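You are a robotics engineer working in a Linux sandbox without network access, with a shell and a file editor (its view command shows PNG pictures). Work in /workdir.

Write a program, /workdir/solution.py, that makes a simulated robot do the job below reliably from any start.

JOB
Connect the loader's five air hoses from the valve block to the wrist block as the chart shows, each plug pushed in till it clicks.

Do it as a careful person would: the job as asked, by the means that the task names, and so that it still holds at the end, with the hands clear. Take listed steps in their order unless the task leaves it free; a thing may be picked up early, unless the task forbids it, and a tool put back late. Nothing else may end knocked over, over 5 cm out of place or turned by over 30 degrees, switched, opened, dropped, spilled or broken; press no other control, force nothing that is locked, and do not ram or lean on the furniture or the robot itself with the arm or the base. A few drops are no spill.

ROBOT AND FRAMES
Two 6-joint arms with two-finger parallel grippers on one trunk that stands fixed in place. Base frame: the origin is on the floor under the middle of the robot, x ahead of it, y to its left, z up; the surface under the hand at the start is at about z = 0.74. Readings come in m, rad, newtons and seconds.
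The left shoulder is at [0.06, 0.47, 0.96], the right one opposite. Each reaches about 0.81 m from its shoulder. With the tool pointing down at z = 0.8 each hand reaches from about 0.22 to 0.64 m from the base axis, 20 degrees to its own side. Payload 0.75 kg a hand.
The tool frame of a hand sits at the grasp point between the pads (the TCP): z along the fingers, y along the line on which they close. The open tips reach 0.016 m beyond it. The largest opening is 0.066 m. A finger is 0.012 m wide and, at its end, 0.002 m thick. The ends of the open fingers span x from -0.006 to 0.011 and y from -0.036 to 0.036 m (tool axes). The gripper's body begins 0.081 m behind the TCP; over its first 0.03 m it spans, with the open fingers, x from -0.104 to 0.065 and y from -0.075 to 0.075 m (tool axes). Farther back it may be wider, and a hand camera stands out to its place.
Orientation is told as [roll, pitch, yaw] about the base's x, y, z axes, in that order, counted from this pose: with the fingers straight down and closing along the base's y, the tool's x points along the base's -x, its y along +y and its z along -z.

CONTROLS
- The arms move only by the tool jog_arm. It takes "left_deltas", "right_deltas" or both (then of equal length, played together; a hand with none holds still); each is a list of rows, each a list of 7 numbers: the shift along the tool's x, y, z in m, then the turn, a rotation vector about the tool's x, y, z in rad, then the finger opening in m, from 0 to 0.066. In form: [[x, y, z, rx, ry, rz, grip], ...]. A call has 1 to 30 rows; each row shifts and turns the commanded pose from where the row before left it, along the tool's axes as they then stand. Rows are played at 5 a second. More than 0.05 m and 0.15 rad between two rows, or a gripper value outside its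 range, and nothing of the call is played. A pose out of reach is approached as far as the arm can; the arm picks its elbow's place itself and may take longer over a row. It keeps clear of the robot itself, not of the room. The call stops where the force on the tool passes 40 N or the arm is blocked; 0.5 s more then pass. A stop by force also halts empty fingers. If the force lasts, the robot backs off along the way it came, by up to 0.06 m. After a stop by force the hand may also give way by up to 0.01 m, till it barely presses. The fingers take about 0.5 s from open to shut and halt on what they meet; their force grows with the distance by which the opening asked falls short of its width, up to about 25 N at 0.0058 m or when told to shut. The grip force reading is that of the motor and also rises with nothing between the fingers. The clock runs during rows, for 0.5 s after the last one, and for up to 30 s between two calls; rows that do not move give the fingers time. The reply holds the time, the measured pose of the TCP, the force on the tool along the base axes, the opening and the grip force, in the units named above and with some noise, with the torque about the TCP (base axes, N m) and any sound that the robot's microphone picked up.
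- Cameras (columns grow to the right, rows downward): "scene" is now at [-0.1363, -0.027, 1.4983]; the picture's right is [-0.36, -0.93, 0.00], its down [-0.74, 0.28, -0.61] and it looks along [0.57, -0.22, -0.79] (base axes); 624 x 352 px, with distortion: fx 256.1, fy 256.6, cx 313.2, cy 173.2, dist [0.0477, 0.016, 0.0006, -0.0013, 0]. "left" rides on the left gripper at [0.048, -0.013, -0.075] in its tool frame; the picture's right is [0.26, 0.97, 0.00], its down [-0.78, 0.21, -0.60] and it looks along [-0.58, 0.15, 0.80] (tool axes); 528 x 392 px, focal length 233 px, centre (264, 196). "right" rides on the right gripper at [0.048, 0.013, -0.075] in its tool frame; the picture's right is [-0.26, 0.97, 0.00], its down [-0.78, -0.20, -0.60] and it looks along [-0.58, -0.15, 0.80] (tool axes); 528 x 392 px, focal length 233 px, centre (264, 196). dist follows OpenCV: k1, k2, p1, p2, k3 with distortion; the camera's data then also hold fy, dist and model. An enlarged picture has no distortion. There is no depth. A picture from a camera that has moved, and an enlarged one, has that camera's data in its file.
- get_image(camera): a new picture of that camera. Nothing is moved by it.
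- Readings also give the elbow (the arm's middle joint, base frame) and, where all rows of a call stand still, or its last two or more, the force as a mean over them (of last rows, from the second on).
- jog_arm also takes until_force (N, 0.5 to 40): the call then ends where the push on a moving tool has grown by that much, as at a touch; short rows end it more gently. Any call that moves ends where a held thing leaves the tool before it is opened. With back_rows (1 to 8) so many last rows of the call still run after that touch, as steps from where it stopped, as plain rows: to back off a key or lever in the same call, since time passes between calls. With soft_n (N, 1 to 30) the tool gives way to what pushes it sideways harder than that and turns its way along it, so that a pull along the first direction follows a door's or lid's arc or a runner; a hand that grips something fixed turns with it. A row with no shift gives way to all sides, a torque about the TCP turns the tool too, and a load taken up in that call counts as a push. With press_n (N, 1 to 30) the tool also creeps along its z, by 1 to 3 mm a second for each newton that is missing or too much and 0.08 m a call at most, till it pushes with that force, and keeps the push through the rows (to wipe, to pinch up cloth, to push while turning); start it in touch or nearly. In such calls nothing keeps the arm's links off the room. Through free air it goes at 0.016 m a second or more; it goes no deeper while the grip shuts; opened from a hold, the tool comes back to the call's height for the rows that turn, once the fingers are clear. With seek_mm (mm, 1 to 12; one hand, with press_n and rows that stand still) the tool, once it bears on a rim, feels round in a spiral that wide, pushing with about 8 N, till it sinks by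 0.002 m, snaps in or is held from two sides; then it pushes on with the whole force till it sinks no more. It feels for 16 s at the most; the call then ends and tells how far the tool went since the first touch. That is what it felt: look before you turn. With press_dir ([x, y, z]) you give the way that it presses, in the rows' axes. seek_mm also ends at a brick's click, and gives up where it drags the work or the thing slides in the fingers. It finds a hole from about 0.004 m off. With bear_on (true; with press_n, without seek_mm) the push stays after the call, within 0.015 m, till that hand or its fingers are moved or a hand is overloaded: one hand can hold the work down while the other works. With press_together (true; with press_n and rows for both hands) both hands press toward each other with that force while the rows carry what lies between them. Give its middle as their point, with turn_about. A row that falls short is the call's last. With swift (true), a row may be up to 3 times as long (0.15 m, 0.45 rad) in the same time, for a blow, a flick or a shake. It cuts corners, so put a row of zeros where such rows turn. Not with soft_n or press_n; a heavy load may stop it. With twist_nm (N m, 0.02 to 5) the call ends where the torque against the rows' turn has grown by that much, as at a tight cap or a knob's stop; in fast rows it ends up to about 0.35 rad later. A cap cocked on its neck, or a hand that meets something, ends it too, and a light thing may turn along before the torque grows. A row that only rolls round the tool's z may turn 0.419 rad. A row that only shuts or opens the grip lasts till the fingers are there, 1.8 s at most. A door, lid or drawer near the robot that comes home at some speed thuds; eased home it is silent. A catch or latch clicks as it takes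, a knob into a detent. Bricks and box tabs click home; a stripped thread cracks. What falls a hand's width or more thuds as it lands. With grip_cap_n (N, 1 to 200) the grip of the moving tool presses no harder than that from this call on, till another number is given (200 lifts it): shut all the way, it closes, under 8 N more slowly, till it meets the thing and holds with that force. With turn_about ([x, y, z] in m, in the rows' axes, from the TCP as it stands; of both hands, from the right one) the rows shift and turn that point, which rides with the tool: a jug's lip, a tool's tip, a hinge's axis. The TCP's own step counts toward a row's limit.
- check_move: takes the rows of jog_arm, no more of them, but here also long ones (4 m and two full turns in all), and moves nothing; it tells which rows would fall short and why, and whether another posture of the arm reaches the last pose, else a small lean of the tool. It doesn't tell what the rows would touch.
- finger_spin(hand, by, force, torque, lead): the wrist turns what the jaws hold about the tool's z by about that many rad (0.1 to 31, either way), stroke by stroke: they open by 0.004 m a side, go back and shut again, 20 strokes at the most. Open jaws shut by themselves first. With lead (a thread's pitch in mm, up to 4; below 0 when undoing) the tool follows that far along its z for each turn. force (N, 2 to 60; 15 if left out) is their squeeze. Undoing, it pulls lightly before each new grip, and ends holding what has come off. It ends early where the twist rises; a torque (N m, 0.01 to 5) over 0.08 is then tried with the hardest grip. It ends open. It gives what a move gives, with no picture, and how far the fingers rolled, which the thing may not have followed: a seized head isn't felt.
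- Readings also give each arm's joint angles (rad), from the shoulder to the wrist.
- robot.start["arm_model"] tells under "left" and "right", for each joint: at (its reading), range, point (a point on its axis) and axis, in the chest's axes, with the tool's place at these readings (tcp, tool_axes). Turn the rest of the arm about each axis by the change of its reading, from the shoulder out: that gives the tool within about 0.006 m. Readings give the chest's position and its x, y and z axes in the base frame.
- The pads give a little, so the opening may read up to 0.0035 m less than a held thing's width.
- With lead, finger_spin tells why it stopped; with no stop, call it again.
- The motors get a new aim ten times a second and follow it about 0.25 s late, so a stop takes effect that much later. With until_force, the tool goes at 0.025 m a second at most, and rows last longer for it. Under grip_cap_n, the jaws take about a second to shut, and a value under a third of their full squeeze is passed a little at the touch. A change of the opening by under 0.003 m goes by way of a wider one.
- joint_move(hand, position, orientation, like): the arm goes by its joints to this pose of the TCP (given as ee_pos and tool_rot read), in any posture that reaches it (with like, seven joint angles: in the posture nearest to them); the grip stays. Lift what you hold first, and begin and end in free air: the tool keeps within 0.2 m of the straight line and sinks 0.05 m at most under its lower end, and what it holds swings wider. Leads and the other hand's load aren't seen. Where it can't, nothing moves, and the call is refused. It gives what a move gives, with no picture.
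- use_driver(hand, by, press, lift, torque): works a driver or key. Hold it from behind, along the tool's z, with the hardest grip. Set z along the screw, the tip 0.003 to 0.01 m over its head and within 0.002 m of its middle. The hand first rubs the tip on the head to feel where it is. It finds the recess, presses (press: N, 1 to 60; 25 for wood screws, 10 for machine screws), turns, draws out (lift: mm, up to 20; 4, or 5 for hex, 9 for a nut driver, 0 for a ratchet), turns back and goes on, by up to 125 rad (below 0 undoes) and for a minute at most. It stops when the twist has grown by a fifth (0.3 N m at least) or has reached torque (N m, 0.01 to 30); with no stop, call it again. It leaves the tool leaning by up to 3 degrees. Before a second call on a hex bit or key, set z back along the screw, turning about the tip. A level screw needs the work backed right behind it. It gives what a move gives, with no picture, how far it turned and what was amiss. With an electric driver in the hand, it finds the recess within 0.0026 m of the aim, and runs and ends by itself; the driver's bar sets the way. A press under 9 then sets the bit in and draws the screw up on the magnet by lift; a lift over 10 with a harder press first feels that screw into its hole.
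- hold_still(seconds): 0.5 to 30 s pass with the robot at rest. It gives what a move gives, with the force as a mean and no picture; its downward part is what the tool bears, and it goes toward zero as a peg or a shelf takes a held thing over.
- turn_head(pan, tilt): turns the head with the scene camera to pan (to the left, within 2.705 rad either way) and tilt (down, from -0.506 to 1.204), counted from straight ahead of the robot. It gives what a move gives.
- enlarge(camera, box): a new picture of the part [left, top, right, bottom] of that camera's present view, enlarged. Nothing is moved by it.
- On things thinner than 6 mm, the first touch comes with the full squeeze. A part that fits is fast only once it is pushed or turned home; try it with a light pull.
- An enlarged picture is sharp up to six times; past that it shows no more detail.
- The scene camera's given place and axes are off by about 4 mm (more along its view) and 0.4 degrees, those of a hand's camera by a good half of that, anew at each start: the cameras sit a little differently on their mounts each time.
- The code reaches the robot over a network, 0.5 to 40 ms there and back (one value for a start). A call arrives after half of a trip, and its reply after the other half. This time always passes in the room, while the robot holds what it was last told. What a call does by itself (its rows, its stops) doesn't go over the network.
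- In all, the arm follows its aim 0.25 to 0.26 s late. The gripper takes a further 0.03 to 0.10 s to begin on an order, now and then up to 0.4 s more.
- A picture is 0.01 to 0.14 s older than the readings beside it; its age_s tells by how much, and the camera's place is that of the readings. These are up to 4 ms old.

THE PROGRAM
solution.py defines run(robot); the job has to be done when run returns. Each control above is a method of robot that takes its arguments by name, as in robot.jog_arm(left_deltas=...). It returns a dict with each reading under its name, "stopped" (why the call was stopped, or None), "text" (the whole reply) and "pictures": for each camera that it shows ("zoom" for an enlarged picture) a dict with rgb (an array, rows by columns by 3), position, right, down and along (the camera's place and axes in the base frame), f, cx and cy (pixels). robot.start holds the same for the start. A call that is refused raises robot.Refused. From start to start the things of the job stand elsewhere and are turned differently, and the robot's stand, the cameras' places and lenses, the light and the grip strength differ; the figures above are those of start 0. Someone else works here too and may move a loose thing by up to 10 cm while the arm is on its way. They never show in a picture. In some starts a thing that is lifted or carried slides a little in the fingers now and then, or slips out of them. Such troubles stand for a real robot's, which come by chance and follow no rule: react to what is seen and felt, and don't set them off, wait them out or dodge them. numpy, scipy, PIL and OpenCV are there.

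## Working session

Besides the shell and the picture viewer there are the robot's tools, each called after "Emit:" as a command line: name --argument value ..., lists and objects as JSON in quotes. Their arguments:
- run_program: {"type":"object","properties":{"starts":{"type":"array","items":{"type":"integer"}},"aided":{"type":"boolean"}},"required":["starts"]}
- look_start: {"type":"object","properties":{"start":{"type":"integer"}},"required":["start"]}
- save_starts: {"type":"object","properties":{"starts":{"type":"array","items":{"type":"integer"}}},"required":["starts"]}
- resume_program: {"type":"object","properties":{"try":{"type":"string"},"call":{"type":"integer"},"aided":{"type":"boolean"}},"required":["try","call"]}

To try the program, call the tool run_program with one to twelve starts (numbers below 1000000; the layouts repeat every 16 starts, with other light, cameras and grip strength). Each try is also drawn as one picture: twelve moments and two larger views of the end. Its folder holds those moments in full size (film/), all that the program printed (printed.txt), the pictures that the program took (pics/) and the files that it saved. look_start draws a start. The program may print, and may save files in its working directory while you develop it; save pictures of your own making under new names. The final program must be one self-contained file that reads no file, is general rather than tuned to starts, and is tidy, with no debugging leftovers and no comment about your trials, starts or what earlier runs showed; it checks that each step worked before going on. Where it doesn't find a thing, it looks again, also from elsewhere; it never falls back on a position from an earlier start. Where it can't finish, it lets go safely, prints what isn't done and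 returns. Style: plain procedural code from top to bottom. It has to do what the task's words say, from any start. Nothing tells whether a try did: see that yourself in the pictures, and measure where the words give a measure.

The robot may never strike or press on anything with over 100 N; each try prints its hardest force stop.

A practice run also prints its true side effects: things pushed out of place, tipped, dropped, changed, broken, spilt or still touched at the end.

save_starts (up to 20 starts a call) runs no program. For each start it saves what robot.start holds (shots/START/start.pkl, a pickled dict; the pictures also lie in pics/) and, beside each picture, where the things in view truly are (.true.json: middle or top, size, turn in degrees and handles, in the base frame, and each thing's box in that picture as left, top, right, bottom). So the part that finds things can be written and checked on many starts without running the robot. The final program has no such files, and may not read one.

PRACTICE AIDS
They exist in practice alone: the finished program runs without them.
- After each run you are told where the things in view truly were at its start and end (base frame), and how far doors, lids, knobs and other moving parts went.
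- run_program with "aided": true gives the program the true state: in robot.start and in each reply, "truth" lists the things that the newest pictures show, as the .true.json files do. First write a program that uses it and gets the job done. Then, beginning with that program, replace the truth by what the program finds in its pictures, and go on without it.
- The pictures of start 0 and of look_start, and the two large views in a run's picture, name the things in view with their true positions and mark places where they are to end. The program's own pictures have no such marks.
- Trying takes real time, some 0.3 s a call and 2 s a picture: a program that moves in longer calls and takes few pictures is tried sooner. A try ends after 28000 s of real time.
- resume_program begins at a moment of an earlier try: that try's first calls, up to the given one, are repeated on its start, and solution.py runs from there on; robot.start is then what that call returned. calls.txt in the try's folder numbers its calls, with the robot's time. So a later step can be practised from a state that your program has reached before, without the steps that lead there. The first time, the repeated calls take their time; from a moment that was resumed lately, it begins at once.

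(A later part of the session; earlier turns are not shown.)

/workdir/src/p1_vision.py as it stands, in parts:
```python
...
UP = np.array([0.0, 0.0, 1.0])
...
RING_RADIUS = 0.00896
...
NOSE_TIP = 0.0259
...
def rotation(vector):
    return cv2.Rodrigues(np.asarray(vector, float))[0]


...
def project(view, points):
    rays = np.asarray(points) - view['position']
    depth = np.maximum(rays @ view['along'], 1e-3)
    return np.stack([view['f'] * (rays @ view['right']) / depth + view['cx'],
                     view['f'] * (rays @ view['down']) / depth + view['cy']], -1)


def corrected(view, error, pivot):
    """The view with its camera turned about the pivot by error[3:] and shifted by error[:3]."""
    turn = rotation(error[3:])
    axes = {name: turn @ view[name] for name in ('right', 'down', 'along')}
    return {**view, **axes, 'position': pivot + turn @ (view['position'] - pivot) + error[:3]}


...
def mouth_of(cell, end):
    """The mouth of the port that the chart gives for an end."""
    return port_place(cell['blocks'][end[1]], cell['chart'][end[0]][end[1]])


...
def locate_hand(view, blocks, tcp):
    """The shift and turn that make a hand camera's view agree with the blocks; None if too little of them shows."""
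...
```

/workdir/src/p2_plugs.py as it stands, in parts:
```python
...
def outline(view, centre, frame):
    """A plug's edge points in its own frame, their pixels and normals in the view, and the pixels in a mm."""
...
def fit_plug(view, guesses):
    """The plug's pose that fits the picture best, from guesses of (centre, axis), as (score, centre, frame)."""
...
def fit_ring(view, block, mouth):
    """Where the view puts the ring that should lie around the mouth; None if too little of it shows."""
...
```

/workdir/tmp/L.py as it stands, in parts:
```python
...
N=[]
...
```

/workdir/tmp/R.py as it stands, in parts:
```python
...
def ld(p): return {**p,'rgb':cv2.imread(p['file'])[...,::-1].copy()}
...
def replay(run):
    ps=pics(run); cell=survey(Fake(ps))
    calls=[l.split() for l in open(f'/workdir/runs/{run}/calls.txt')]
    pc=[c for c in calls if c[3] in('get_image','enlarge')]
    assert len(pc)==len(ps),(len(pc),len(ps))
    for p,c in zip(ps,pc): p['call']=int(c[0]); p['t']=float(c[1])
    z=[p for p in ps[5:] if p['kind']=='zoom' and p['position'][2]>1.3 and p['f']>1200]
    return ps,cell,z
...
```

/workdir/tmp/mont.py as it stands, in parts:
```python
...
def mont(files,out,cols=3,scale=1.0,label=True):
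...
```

View /workdir/tmp/a1.png

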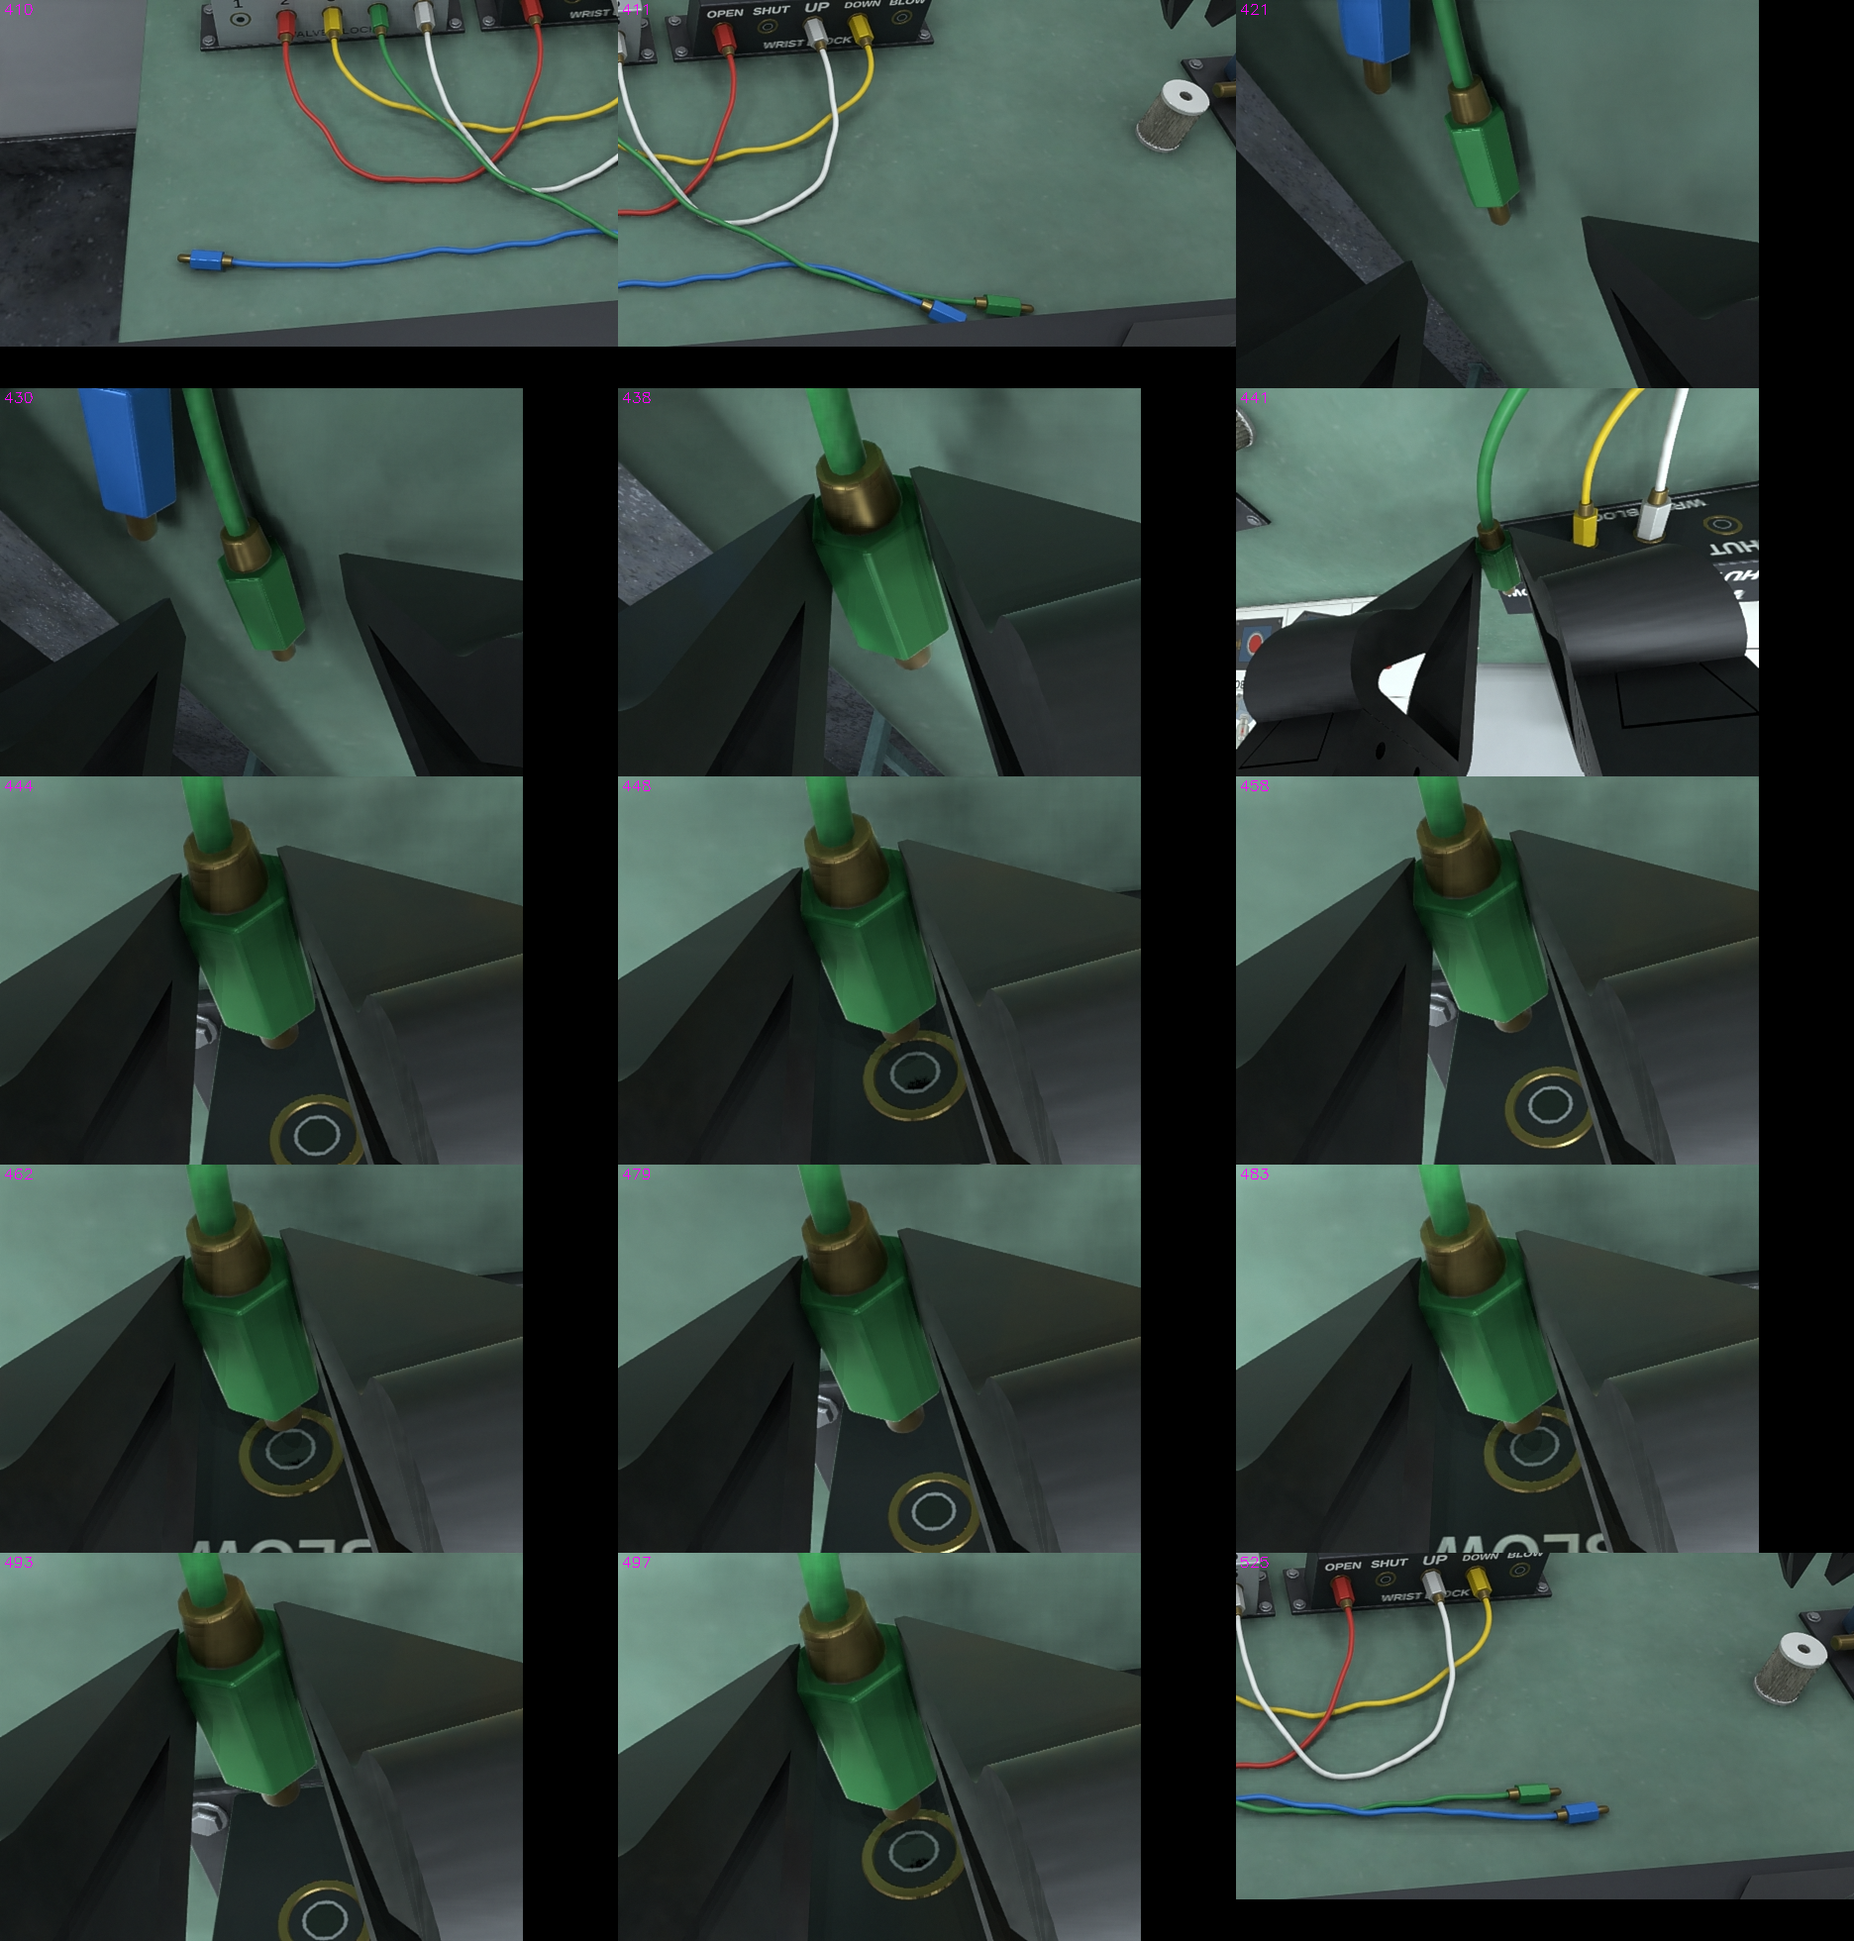

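View /workdir/tmp/a2.png

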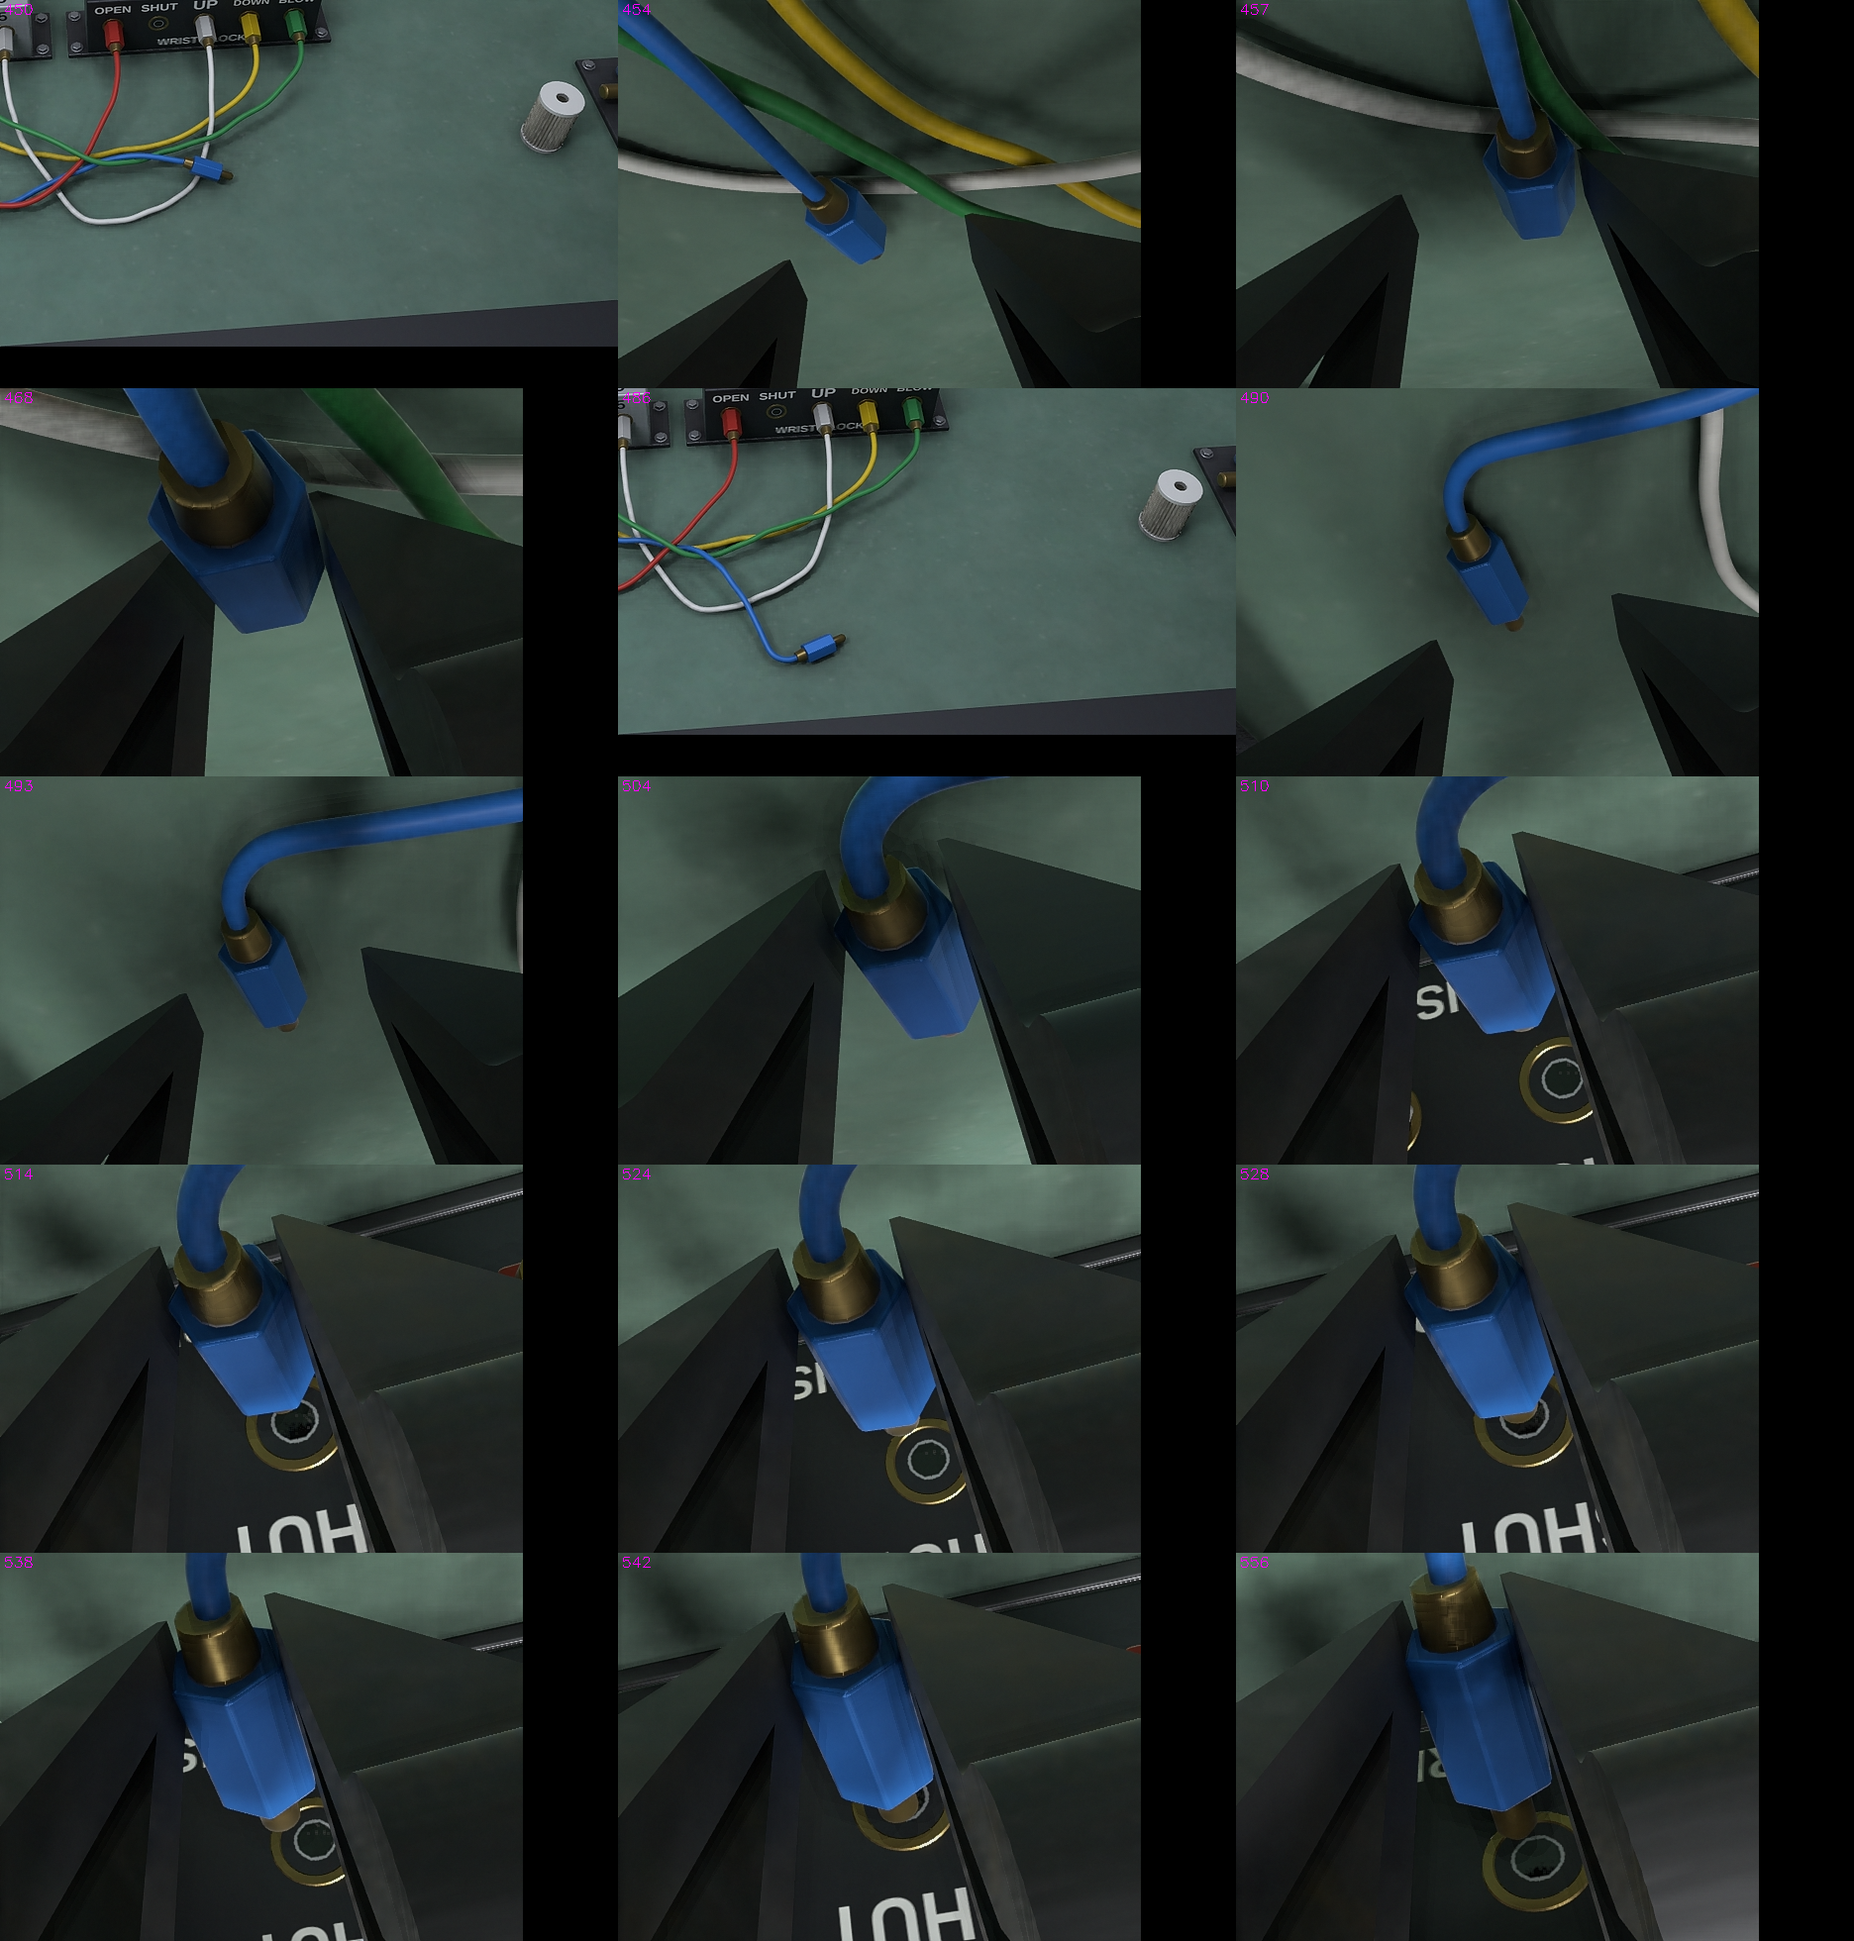

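```bash
cd /workdir/tmp && cat q2.py; grep -n "def fit_ring" -A32 ../src/p2_plugs.py | grep -n note; grep -n "def sight" -A16 ../src/p4_job.py; grep -n "def measure_hold" -A18 ../src/p4_job.py
```

```text
from R import *
run=sys.argv[1]; ps,cell,z=replay(run)
for p in ps:
    if p['kind'] in('left','right'):
        v=ld(p); tcp=v['position']+0.09*v['along']
        e=locate_hand(v,cell['blocks'],tcp)
        print(p['call'],p['kind'],v['position'],None if e is None else (e[:3]*1e3,np.degrees(e[3:]),N[-1][-1]))
21:211-            note('ring hidden', shown.sum())
29:219-    note('ring', centre * 1e3, 'size', step[2], 'arc', shown.sum(), 'height', np.median(heights[shown]), 'rms', 1e3 * np.std(effect @ step - gaps))
398:def sight(hand, block, mouth):
399-    """Measure the plug and the port's ring in one picture, and take their offset up into the hand's error."""
400-    view = held_view(hand)
401-    if not holds_plug(hand) or not measure_hold(hand, view):
402-        return False
403-    ring = fit_ring(view, block, mouth)
404-    if ring is not None:
405-        hand['error'][:3] += mouth - ring
406-    note('sight', None if ring is None else (mouth - ring) * 1e3, 'nose', nose_offset(hand, block, mouth) * 1e3)
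407-    return True
408-
409-
410-def yielding(hand, force):
411-    """How far the command must lie beyond the tool (travel, turn) for the soft joints to put this force on the plug."""
412-    jacobian = arm_pose(hand, reading(hand, 'joint angles')[JOINTS])[2]
413-    wrench = np.r_[force, np.cross(tool_pose(hand)[1] @ hand['held'][0], force)]
414-    return np.split(jacobian @ (jacobian.T @ wrench / JOINT_STIFFNESS), 2)
195:def measure_hold(hand, view):
196-    """Find how the plug sits in the fingers; False if it doesn't show there."""
197-    position, frame = tool_pose(hand)
198-    centre, axis = position + frame @ hand['held'][0], frame @ hand['held'][1]
199-    score, centre_now, plug = fit_plug(view, [(centre, axis)])
200-    if score < 0.52:
201-        slid = [(centre + along * axis, rotation(tip * frame[:, 1]) @ axis)
202-                for along in (-0.008, 0, 0.008) for tip in (-0.2, 0, 0.2)]
203-        score, centre_now, plug = fit_plug(view, slid)
204-    note('hold', score, frame.T @ (centre_now - position) * 1e3, frame.T @ plug[:, 0], reading(hand, 'opening'))
205-    if score > 0.45:
206-        hand['held'] = frame.T @ (centre_now - position), frame.T @ plug[:, 0]
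207-    return score > 0.45
208-
209-
210-def held_view(hand):
211-    position, frame = tool_pose(hand)
212-    return hand_view(hand, position + frame @ (hand['held'][0] + 0.008 * hand['held'][1]), 0.38)
213-
```

```bash
cd /workdir/tmp && cat > q3.py <<'E'
from R import *
run=sys.argv[1]; colour=sys.argv[2]; side=int(sys.argv[3]); c0=int(sys.argv[4]); cs=list(map(int,sys.argv[5:]))
ps,cell,z=replay(run)
byc={p['call']:p for p in ps}
v=ld(byc[c0]); name=byc[c0]['kind']
sg=1 if name=='right' else -1
camR=np.array([[-0.26*sg,0.97,0],[-0.78,-0.2*sg,-0.6],[-0.58,-0.15*sg,0.8]]); camP=np.array([0.048,0.013*sg,-0.075])
def tool(v):
    F=np.array([v['right'],v['down'],v['along']]).T@camR; u,_,w=np.linalg.svd(F); F=u@w
    return v['position']-F@camP,F
tcp,F=tool(v)
e=locate_hand(v,cell['blocks'],tcp); print('err',e[:3]*1e3,np.degrees(e[3:]))
F0=F; Z=None
block=cell['blocks'][side]; mouth=mouth_of(cell,(colour,side)); ahead=block['frame'][:,0]
ims=[]
for c in cs:
    w=ld(byc[c]); piv=w['position']+(tcp-v['position'])
    w=corrected(w,e,piv)
    N.clear(); ring=fit_ring(w,block,mouth); print(c,N[-1] if N else None, None if ring is None else (mouth-ring)*1e3)
    centre=piv+e[:3]+rotation(e[3:])@F@np.array([-0.003,0,0.015])
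    sc,ce,fr=fit_plug(w,[(centre+a*ahead,rotation(t*block['frame'][:,1])@ahead) for a in(-0.006,0,0.006) for t in(-.2,0,.2)])
    print('   plug',round(sc,2),'cam-rel',block['frame'].T@(ce-w['position'])*1e3,'axis',block['frame'].T@fr[:,0],'nose',None if ring is None else block['frame'].T@(ce+NOSE_TIP*fr[:,0]-ring)*1e3)
    im=w['rgb'][...,::-1].copy()
    for p in outline(w,ce,fr)[1]: cv2.circle(im,tuple(np.int32(p-.5)),1,(0,0,255),-1)
    if ring is not None:
        for t in np.radians(range(0,360,10)): cv2.circle(im,tuple(np.int32(project(w,ring+RING_RADIUS*(np.cos(t)*UP+np.sin(t)*block['frame'][:,1]))-.5)),1,(255,0,255),-1)
    ims.append(im)
mont(ims,'a.png',3)
E
python3 q3.py 039_start2024 green 1 441 444 448 458 462 479 483 493 497; echo; python3 q3.py 039_start2021 blue 1 507 510 514 524 528 538 542 552 556
```

```text
err [-5.751 10.284 -1.906] [ 2.319 -1.015 -0.038]
510 ('ring', array([ 0.34 , -1.459]), 'size', np.float64(-0.016815728276399666), 'arc', np.int64(47), 'height', np.float32(0.639143), 'rms', np.float64(0.11577359608820892)) [-2.503  0.58  -0.611]
   plug 0.69 cam-rel [ 88.761 -15.589 -51.527] axis [ 1.    -0.01   0.001] nose [-34.14   -1.487  -1.055]
514 ('ring', array([ 0.093, -0.999]), 'size', np.float64(-0.023694193592423814), 'arc', np.int64(34), 'height', np.float32(0.6425069), 'rms', np.float64(0.11970177455692715)) [-2.997  0.446  0.235]
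   plug 0.68 cam-rel [ 88.16  -15.042 -51.446] axis [1.    0.004 0.009] nose [-12.436   0.066   0.895]
524 ('ring', array([ 0.513, -1.413]), 'size', np.float64(-0.01584375258087179), 'arc', np.int64(52), 'height', np.float32(0.6472218), 'rms', np.float64(0.14799891285000485)) [-2.349  0.762 -0.601]
   plug 0.66 cam-rel [ 89.358 -15.591 -50.78 ] axis [ 0.99  -0.012  0.139] nose [-33.24   -0.062   4.08 ]
528 ('ring', array([ 0.099, -0.688]), 'size', np.float64(-0.0070450750583078425), 'arc', np.int64(35), 'height', np.float32(0.65249175), 'rms', np.float64(0.15754985641011057)) [-0.856  0.182 -0.327]
   plug 0.57 cam-rel [ 86.426 -11.994 -50.205] axis [1.    0.009 0.013] nose [-9.132  0.06   1.365]
538 ('ring', array([ 0.281, -1.352]), 'size', np.float64(-0.01946832512941884), 'arc', np.int64(36), 'height', np.float32(0.6455986), 'rms', np.float64(0.080077967582747)) [-2.838  0.483 -0.385]
   plug 0.49 cam-rel [ 83.565 -13.424 -51.579] axis [ 1.    -0.016  0.002] nose [-36.276  -3.385  -1.839]
542 ('ring', array([-0.394, -0.46 ]), 'size', np.float64(-0.0024344535285797447), 'arc', np.int64(29), 'height', np.float32(0.66984975), 'rms', np.float64(0.10516674940184505)) [-0.289 -0.368 -0.336]
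   plug 0.66 cam-rel [ 86.625 -11.929 -51.331] axis [0.97  0.025 0.243] nose [-6.946 -0.21   5.787]
552 ('ring', array([-0.817, -0.739]), 'size', np.float64(-0.006449184573907518), 'arc', np.int64(17), 'height', np.float32(0.6617168), 'rms', np.float64(0.09939978789717809)) [-0.878 -0.771 -0.376]
   plug 0.54 cam-rel [ 82.82  -12.607 -53.975] axis [ 0.975 -0.003  0.224] nose [-28.22   -5.595   8.022]
556 ('ring', array([-4.934, -0.134]), 'size', np.float64(0.01622180832927805), 'arc', np.int64(50), 'height', np.float32(0.63844514), 'rms', np.float64(0.16096605776190814)) [ 1.601 -5.096 -1.282]
   plug 0.48 cam-rel [ 82.532  -9.884 -62.942] axis [ 0.963  0.016 -0.269] nose [8.975 0.574 0.875]Traceback (most recent call last):
  File "/workdir/tmp/q3.py", line 12, in <module>
    e=locate_hand(v,cell['blocks'],tcp); print('err',e[:3]*1e3,np.degrees(e[3:]))
                                                     ~^^^^
TypeError: 'NoneType' object is not subscriptable
```

```bash
cd /workdir/tmp && cp a.png a2.png; python3 q2.py 039_start2024 | grep right; sed -i "s/^e=locate_hand(v,cell\['blocks'\],tcp);/e=np.array(eval(os.environ['ERR']))*[.001,.001,.001,.01745,.01745,.01745] if 'ERR' in os.environ else np.zeros(6); d=locate_hand(corrected(v,e,tcp),cell['blocks'],tcp+e[:3]); print('found',d is not None); e=e+(0 if d is None else d);/" q3.py
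```

```text
14 right [ 0.373 -0.295  0.917] (array([ 4.623, -3.865, -0.432]), array([-1.737,  0.154, -1.489]), np.int64(26))
85 right [ 0.369 -0.318  0.91 ] (array([ 7.888, -4.311,  2.765]), array([-1.426, -1.468, -1.389]), np.int64(17))
132 right [ 0.357 -0.198  0.915] (array([ 4.37 , -3.784,  2.839]), array([-0.913, -1.858, -1.574]), np.int64(30))
227 right [ 0.363 -0.276  0.912] (array([ 7.867, -4.466,  3.286]), array([-1.357, -1.626, -1.475]), np.int64(18))
274 right [ 0.366 -0.1    0.925] (array([ 0.954, -4.018,  0.441]), array([-1.343, -1.405, -1.852]), np.int64(31))
307 right [ 0.225 -0.325  1.058] None
346 right [ 0.228 -0.324  1.06 ] None
382 right [ 0.384 -0.066  0.945] None
441 right [ 0.384 -0.371  0.929] None
593 right [ 0.368 -0.365  0.909] (array([ 6.986, -3.772,  2.586]), array([-1.921, -1.024, -1.699]), np.int64(9))
638 right [ 0.364 -0.238  0.91 ] (array([ 6.608, -4.12 ,  1.358]), array([-1.416, -1.077, -1.675]), np.int64(11))
```

```bash
cd /workdir/tmp && ERR="[7,-4,2.6,-1.6,-1.2,-1.5]" python3 q3.py 039_start2024 green 1 441 444 448 458 462 479 483 493 497
```

```text
found False
err [ 7.  -4.   2.6] [-1.6 -1.2 -1.5]
444 ('ring', array([-0.921, -5.931]), 'size', np.float64(-0.02981416287744084), 'arc', np.int64(41), 'height', np.float32(0.65267134), 'rms', np.float64(0.06950028988925475)) [-3.766 -0.292 -3.903]
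   plug 0.65 cam-rel [ 72.851 -23.601 -71.829] axis [ 0.998 -0.039 -0.044] nose [-27.726  -2.134  -4.952]
448 ('ring', array([-0.711, -5.573]), 'size', np.float64(-0.032702529395703804), 'arc', np.int64(62), 'height', np.float32(0.6338682), 'rms', np.float64(0.17481949084729695)) [-3.566 -0.012 -3.3  ]
   plug 0.66 cam-rel [ 73.492 -22.695 -70.908] axis [ 0.999 -0.026 -0.039] nose [-9.666 -0.81  -2.4  ]
458 ('ring', array([-1.466, -6.128]), 'size', np.float64(-0.036888250461367414), 'arc', np.int64(59), 'height', np.float32(0.66018796), 'rms', np.float64(0.08602727560601212)) [-4.71  -0.665 -3.275]
   plug 0.64 cam-rel [ 70.536 -23.659 -73.868] axis [ 0.997 -0.032 -0.074] nose [-31.517  -1.353   1.559]
462 ('ring', array([-0.905, -5.851]), 'size', np.float64(-0.03896484797391946), 'arc', np.int64(60), 'height', np.float32(0.61859554), 'rms', np.float64(0.10193069045257364)) [-4.202 -0.046 -3.042]
   plug 0.64 cam-rel [ 73.171 -22.468 -71.08 ] axis [ 0.999 -0.014 -0.045] nose [-8.817  0.404 -0.166]
479 ('ring', array([-0.964, -5.806]), 'size', np.float64(-0.03655070817517302), 'arc', np.int64(70), 'height', np.float32(0.644529), 'rms', np.float64(0.11428062279028153)) [-4.853 -0.174 -3.127]
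   plug 0.63 cam-rel [ 72.828 -22.686 -71.645] axis [ 0.999  0.004 -0.032] nose [-34.098   0.494   0.805]
483 ('ring', array([-1.26 , -5.927]), 'size', np.float64(-0.04077639306756502), 'arc', np.int64(46), 'height', np.float32(0.6263232), 'rms', np.float64(0.07837850346998554)) [-4.373 -0.345 -2.858]
   plug 0.63 cam-rel [ 71.676 -23.401 -72.207] axis [ 0.999 -0.005 -0.044] nose [-9.775  0.092  1.91 ]
493 ('ring', array([-1.49 , -5.876]), 'size', np.float64(-0.03528532850203313), 'arc', np.int64(36), 'height', np.float32(0.6504596), 'rms', np.float64(0.08417989342302903)) [-4.537 -0.708 -3.329]
   plug 0.57 cam-rel [ 69.155 -24.562 -76.649] axis [ 0.996 -0.013 -0.092] nose [-33.848  -1.305  -6.847]
497 ('ring', array([-1.143, -5.602]), 'size', np.float64(-0.03907058025664172), 'arc', np.int64(58), 'height', np.float32(0.6236382), 'rms', np.float64(0.14539958651083576)) [-4.187 -0.251 -2.817]
   plug 0.63 cam-rel [ 71.597 -23.705 -72.298] axis [ 0.999 -0.014 -0.041] nose [-9.762 -0.052 -2.055]
```

View /workdir/tmp/a.png

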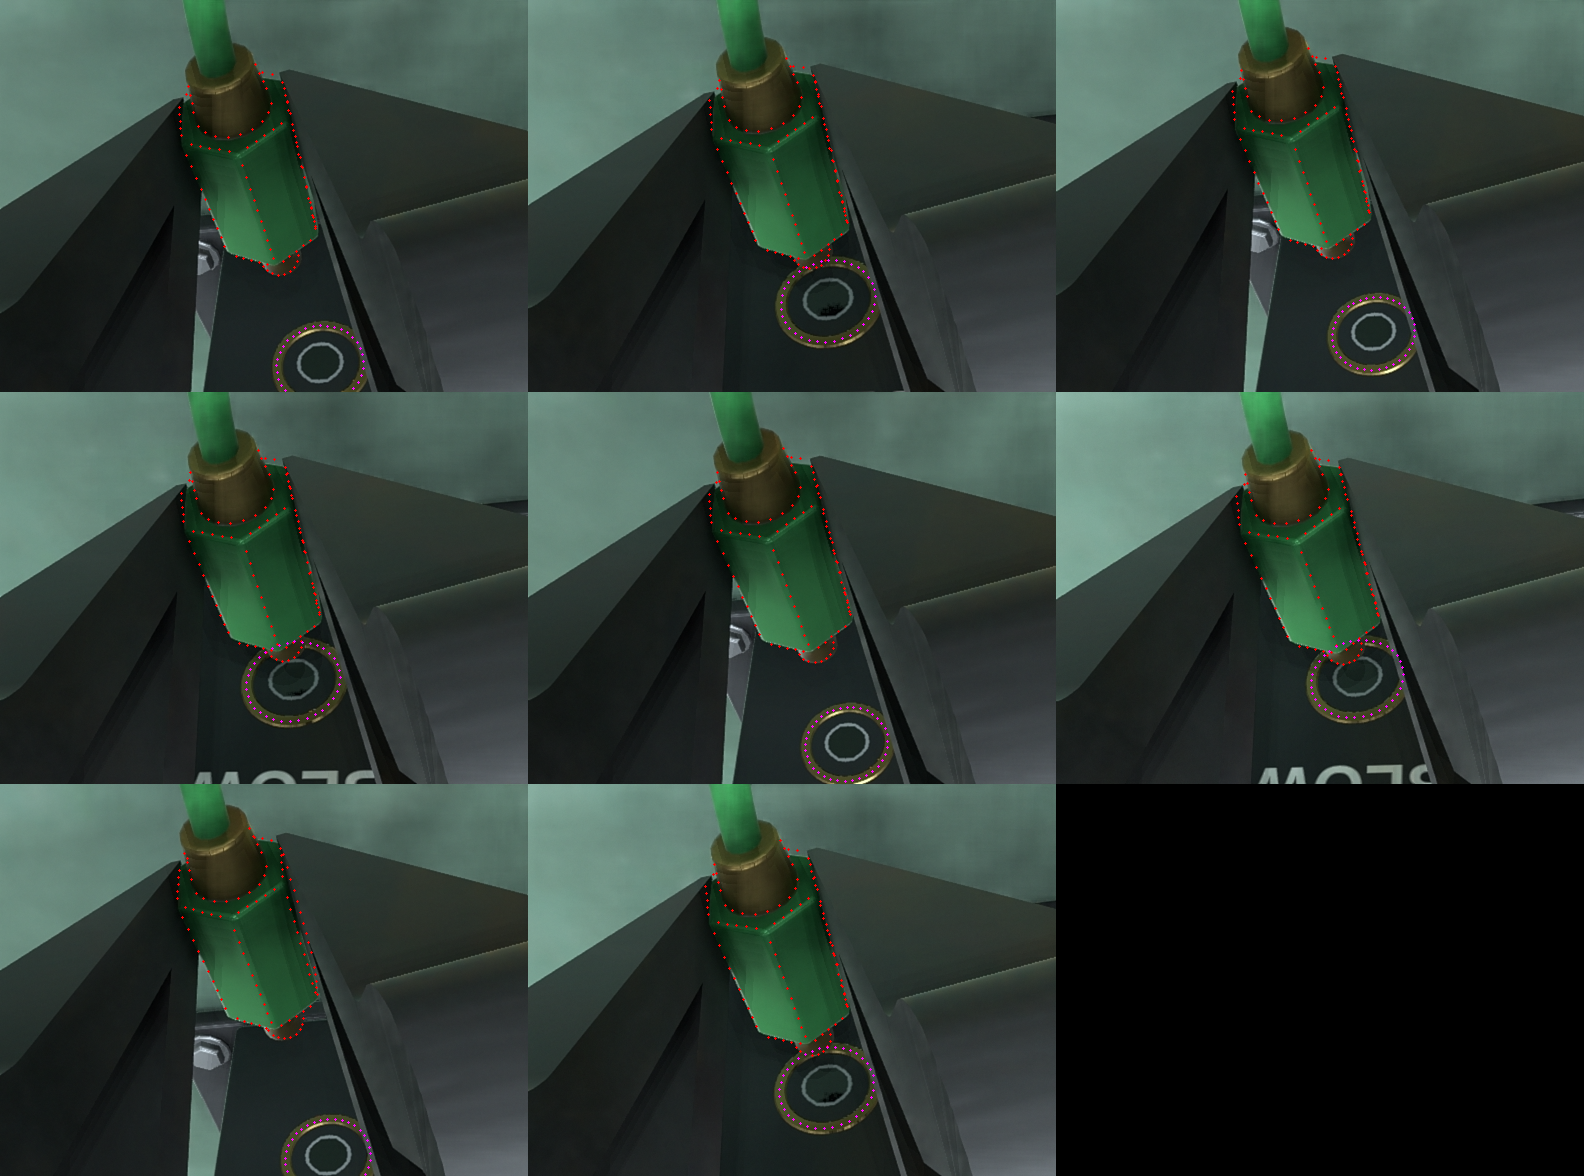

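```bash
cd /workdir && grep -n "note(" src/p3_motion.py src/p4_job.py src/p1_vision.py | cut -c1-170; sed -n 20,62p runs/032_start100/notes.txt | cut -c1-170
```

```text
src/p3_motion.py:126:    note('check', hand['name'], text[:200])
src/p3_motion.py:174:    note('error', hand['name'], hand['error'][:3] * 1e3, np.degrees(hand['error'][3:]))
src/p3_motion.py:245:    note('ports', ' '.join(f'{c[0]}{s} {1e3 * out:.1f}' for (c, s), out in outs.items()))
src/p4_job.py:84:            note('plan', end, hands[k]['name'], 'pitch', np.degrees(pitch), 'roll', np.degrees(roll), 'cost', cost)
src/p4_job.py:178:    note('rooms', np.array(list(rooms.values())) * 1e3)
src/p4_job.py:190:    note('close', score, (centre - plug['centre']) * 1e3, (centre - guesses[0]['centre']) * 1e3, frame[:, 0], [found['score'] for found in near])
src/p4_job.py:204:    note('hold', score, frame.T @ (centre_now - position) * 1e3, frame.T @ plug[:, 0], reading(hand, 'opening'))
src/p4_job.py:224:        note('  touch', frame.T @ (tool_pose(hand)[0] - position) * 1e3, reading(hand, 'force'))
src/p4_job.py:237:    note('part', along)
src/p4_job.py:247:        note('  draw', frame.T @ (tool_pose(hand)[0] - position - rest * axis) * 1e3, reading(hand, 'force'))
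src/p4_job.py:271:    note('gripped', reading(hand, 'opening'), reading(hand, 'grip_force'), hand['held'][0] * 1e3)
src/p4_job.py:315:    note('open place', spot, goals[score.argmax()], 'room', room[score.argmax()], 'plug', plug, 'anchor', anchor)
src/p4_job.py:363:        note('hose seen', (spots[k] - spot) * 1e3, np.degrees(headings[k] - heading), gaps[k])
src/p4_job.py:374:        note('pinched', reading(hand, 'opening'), reading(hand, 'grip_force'))
src/p4_job.py:378:                note('pulled', reading(hand, 'opening'), reading(hand, 'grip_force'), reading(hand, 'force'))
src/p4_job.py:406:    note('sight', None if ring is None else (mouth - ring) * 1e3, 'nose', nose_offset(hand, block, mouth) * 1e3)
src/p4_job.py:434:        note('  push', force, nose_offset(hand, block, mouth) * 1e3, reading(hand, 'force'), reading(hand, 'opening'), hand['reply'].get('heard'))
src/p4_job.py:441:    note('  eased', nose_offset(hand, block, mouth) * 1e3, reading(hand, 'force'))
src/p4_job.py:448:    note('well', room * 1e3, hand['held'][0][2] * 1e3, np.array(hand['depths']) * 1e3)
src/p4_job.py:458:    note('insert', end, 'roll', np.degrees(roll), cost)
src/p4_job.py:475:            note('  glide', depth, nose_offset(hand, block, mouth) * 1e3, reading(hand, 'force'), hand['reply'].get('heard'))
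src/p4_job.py:482:                note('  straighten', depth, np.array(aside) * 1e3, nose_offset(hand, block, mouth) * 1e3, reading(hand, 'force'))
src/p4_job.py:504:    note('lay', position)
src/p4_job.py:523:    note('again', end, score, (seen - centre) * 1e3)
src/p4_job.py:548:    note('plugs', *[f"\n     {e} {plugs[e]['centre'][:2]} {np.degrees(np.arctan2(*plugs[e]['frame'][1::-1, 0])):.0f} rank {ranks[e]:.2f}" for e in sorte
src/p4_job.py:574:            note('pull', end, plan[0]['name'], plan[1:])
src/p4_job.py:631:            note('== after', end, 'seated' if end in cell['home'] else 'FAILED', hand['reply']['time'])
src/p1_vision.py:221:    note('block', centre, np.degrees(yaw), np.array(scores), np.linalg.norm(step))
src/p1_vision.py:283:    note('locate', error[:3] * 1e3, np.degrees(error[3:]), agreeing)
src/p1_vision.py:343:            note('chart', white, match[rows, chosen], np.sort(match, 1)[:, -2])
     ('blue', 1) [ 0.265 -0.24 ] -84 rank -0.07 
     ('blue', 0) [0.216 0.215] 96 rank 0.04 
     ('red', 0) [0.35  0.143] 88 rank 0.49
[19] check left every row is in reach
[19] plan ('yellow', 0) left pitch 20.0 roll -8.0 cost 0.4679
[22] close 0.5565 [-9.216  2.253 -1.418] [-0.216 -1.747 -1.418] [ 0.069  0.997 -0.034] [np.float32(0.9851862)]
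[22] rooms [33.167 31.589 33.781 36.662 39.281 37.556 40.188]
[23] check left every row is in reach
[23] plan ('yellow', 0) left pitch 20.0 roll -8.0 cost 0.4824
[25] close 0.5878 [ 0.61  -0.048  1.674] [ 0.61  -3.048  0.257] [ 0.059  0.998 -0.038] [np.float32(0.94837075)]
[26]   touch [  0.903   2.205 -16.62 ] [ 1.1 -0.2  2. ]
[27]   touch [-0.628 -1.005 -9.887] [0.6 0.8 2. ]
[28]   touch [-0.331  0.315 -7.183] [0.5 0.1 2.2]
[29]   touch [-0.019  0.389 -6.018] [-2.3  2.5  5.5]
[30]   touch [ 0.108  0.298 -5.943] [-4.3  1.6  8.9]
[31] gripped 0.0157 28.4 [-2.761  0.311 18.896]
[33] hold 0.609 [-3.47   0.752 19.977] [-0.933  0.005  0.36 ] 0.0156
[33] insert ('yellow', 0) roll 0.0 0.0
[33] well 12.2968 19.9773 [19.977]
[36] locate [2.823 2.044 0.054] [ 0.102 -0.281  0.12 ] 15
[36] error left [-16.647  -3.98    6.181] [-0.344 -2.747 -0.93 ]
[38]   glide -0.03 [-31.666   2.775   1.492] [-5.5  5.9  1.6] None
[39] hold 0.5908 [-3.322  1.367 19.47 ] [-0.933  0.012  0.359] 0.0156
[39] ring [-2.094 -1.227] size -0.0135 arc 61 height 0.671 rms 0.0735
[39] sight [-1.885 -2.271 -0.26 ] nose [-33.884   1.323   1.663]
[39] well 11.8786 19.4696 [19.977]
[40]   glide -0.023 [-23.284  -0.33   -0.008] [-6.3  6.4  2. ] None
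[41]   glide -0.017 [-17.384  -0.555   0.308] [-5.9  6.6  1.3] None
[42]   glide -0.012 [-12.415   0.204  -1.002] [-5.8  6.6  0.8] None
[43] hold 0.5883 [-3.288  1.267 19.044] [-0.932  0.011  0.361] 0.0156
[43] ring [0.848 0.598] size 0.0046 arc 52 height 0.6667 rms 0.1199
[43] sight [0.541 0.907 0.278] nose [-12.054   0.974  -0.399]
[43] well 11.7189 19.0435 [19.977]
[44]   glide -0.008 [-7.645 -0.087  0.735] [-6.3  6.8  0.5] None
[45]   glide -0.005 [-4.559  0.261 -0.302] [-6.9  6.6  1.5] None
[46]   glide -0.002 [-3.117 -0.479  0.104] [-5.8  6.6  2.2] None
[47]   glide 0.001 [ 2.107  0.269 -0.328] [-7.   6.6  2.1] None
[48]   glide 0.004 [ 2.637 -0.207 -0.96 ] [-7.2  6.7  1. ] None
[49]   glide 0.006 [ 3.753 -0.045 -0.752] [-9.5  7.1  2.1] None
[50]   push 2 [ 5.506 -0.348 -0.863] [-10.3   6.1   2.8] 0.0156 None
[51]   push 4 [ 7.593 -0.234 -0.984] [-15.    9.7   1.9] 0.0156 None
[52]   push 6 [ 8.494 -0.482 -1.081] [-15.5   7.8   2.4] 0.0156 None
[53]   push 8 [ 9.551 -0.608 -1.157] [-15.9   6.9   2.8] 0.0156 None
```

```bash
cd /workdir/tmp && cat > q4.py <<'E'
import re,glob,collections,numpy as np
rows=[]
for f in sorted(glob.glob('/workdir/runs/03[12]_*/notes.txt')+glob.glob('/workdir/runs/02[45]_*/notes.txt')):
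    t=open(f).read()
    for m in re.finditer(r"insert \('(\w+)', (\d)\) roll (\S+).*?== after \(.*?\) (\w+)",t,re.S):
        s=m.group(0)
        n=len(re.findall(r'glide -0.03 ',s))
        if n==0: continue
        loc=re.search(r'locate .* (\d+)\n',s); ag=int(loc.group(1)) if loc else 0
        ring=re.findall(r'ring \[.*?\] size (\S+) .* rms (\S+)',s)
        rows.append((f.split('/')[-2],m.group(1),int(m.group(2)),float(m.group(3)),ag,n,m.group(4),[float(r[0]) for r in ring[:2]]))
print(len(rows))
for ok in (True,False):
    r=[x for x in rows if (x[4]>=9)==ok]; print('update ok' if ok else 'update failed',len(r),collections.Counter((x[5],x[6]) for x in r))
print(collections.Counter((x[1],x[2]) for x in rows if x[4]<9))
for x in rows:
    if x[5]>1 or x[6]!='seated': print(x)
print('sizes when failed',np.percentile([abs(x[7][0]) for x in rows if x[4]<9 and x[7]],[50,90,100]),'ok',np.percentile([abs(x[7][0]) for x in rows if x[4]>=9 and x[7]],[50,90,99,100]))
E
python3 q4.py
```

```text
366
update ok 333 Counter({(1, 'seated'): 316, (2, 'seated'): 11, (2, 'FAILED'): 2, (1, 'FAILED'): 2, (3, 'seated'): 2})
update failed 33 Counter({(1, 'seated'): 26, (2, 'seated'): 4, (1, 'FAILED'): 1, (3, 'seated'): 1, (4, 'FAILED'): 1})
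Counter({('green', 1): 15, ('blue', 0): 7, ('green', 0): 5, ('yellow', 0): 3, ('red', 0): 2, ('blue', 1): 1})
('024_start1', 'blue', 1, -8.0, 16, 2, 'seated', [0.0122, -0.0167])
('024_start1', 'green', 0, -8.0, 9, 2, 'seated', [0.0037, -0.0003])
('024_start13', 'red', 0, 0.0, 14, 2, 'seated', [-0.0035, 0.0079])
('024_start15', 'green', 1, -16.0, 0, 1, 'FAILED', [0.0125])
('025_start20', 'green', 0, -8.0, 15, 2, 'seated', [-0.0063, 0.0004])
('025_start22', 'green', 0, -8.0, 11, 2, 'seated', [0.0004, -0.0035])
('025_start24', 'green', 1, -8.0, 0, 2, 'seated', [-0.0082, -0.025])
('025_start25', 'blue', 1, -8.0, 15, 2, 'seated', [-0.003, -0.011])
('025_start27', 'blue', 0, 8.0, 9, 2, 'FAILED', [0.0138, -0.0068])
('025_start30', 'green', 0, -8.0, 18, 1, 'FAILED', [-0.0025, -0.0061])
('031_start26', 'blue', 0, 8.0, 13, 2, 'seated', [0.0003, -0.0012])
('031_start34', 'green', 0, 0.0, 22, 1, 'FAILED', [0.0015])
('031_start37', 'white', 1, 0.0, 14, 2, 'FAILED', [-0.0062, -0.0052])
('031_start37', 'yellow', 0, 0.0, 16, 2, 'seated', [-0.0015, 0.0067])
('031_start37', 'blue', 1, 0.0, 15, 3, 'seated', [-0.0053, 0.0023])
('031_start40', 'green', 1, -8.0, 0, 3, 'seated', [-0.02, 0.0026])
('032_start102', 'green', 0, -8.0, 9, 2, 'seated', [-0.0071, -0.0052])
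('032_start103', 'green', 1, -8.0, 6, 4, 'FAILED', [0.0098, 0.0007])
('032_start104', 'yellow', 1, -16.0, 20, 3, 'seated', [0.012, -0.0165])
('032_start104', 'green', 1, -8.0, 8, 2, 'seated', [0.0019, 0.021])
('032_start106', 'blue', 1, 0.0, 7, 2, 'seated', [0.0111, 0.0048])
('032_start107', 'green', 1, -8.0, 9, 2, 'seated', [-0.0184, 0.0063])
('032_start108', 'white', 1, -8.0, 17, 2, 'seated', [-0.0004, -0.0045])
('032_start111', 'green', 1, -8.0, 8, 2, 'seated', [0.0135, -0.0156])
sizes when failed [0.008   0.01976 0.0352 ] ok [0.0059   0.01408  0.020876 0.0225  ]
```

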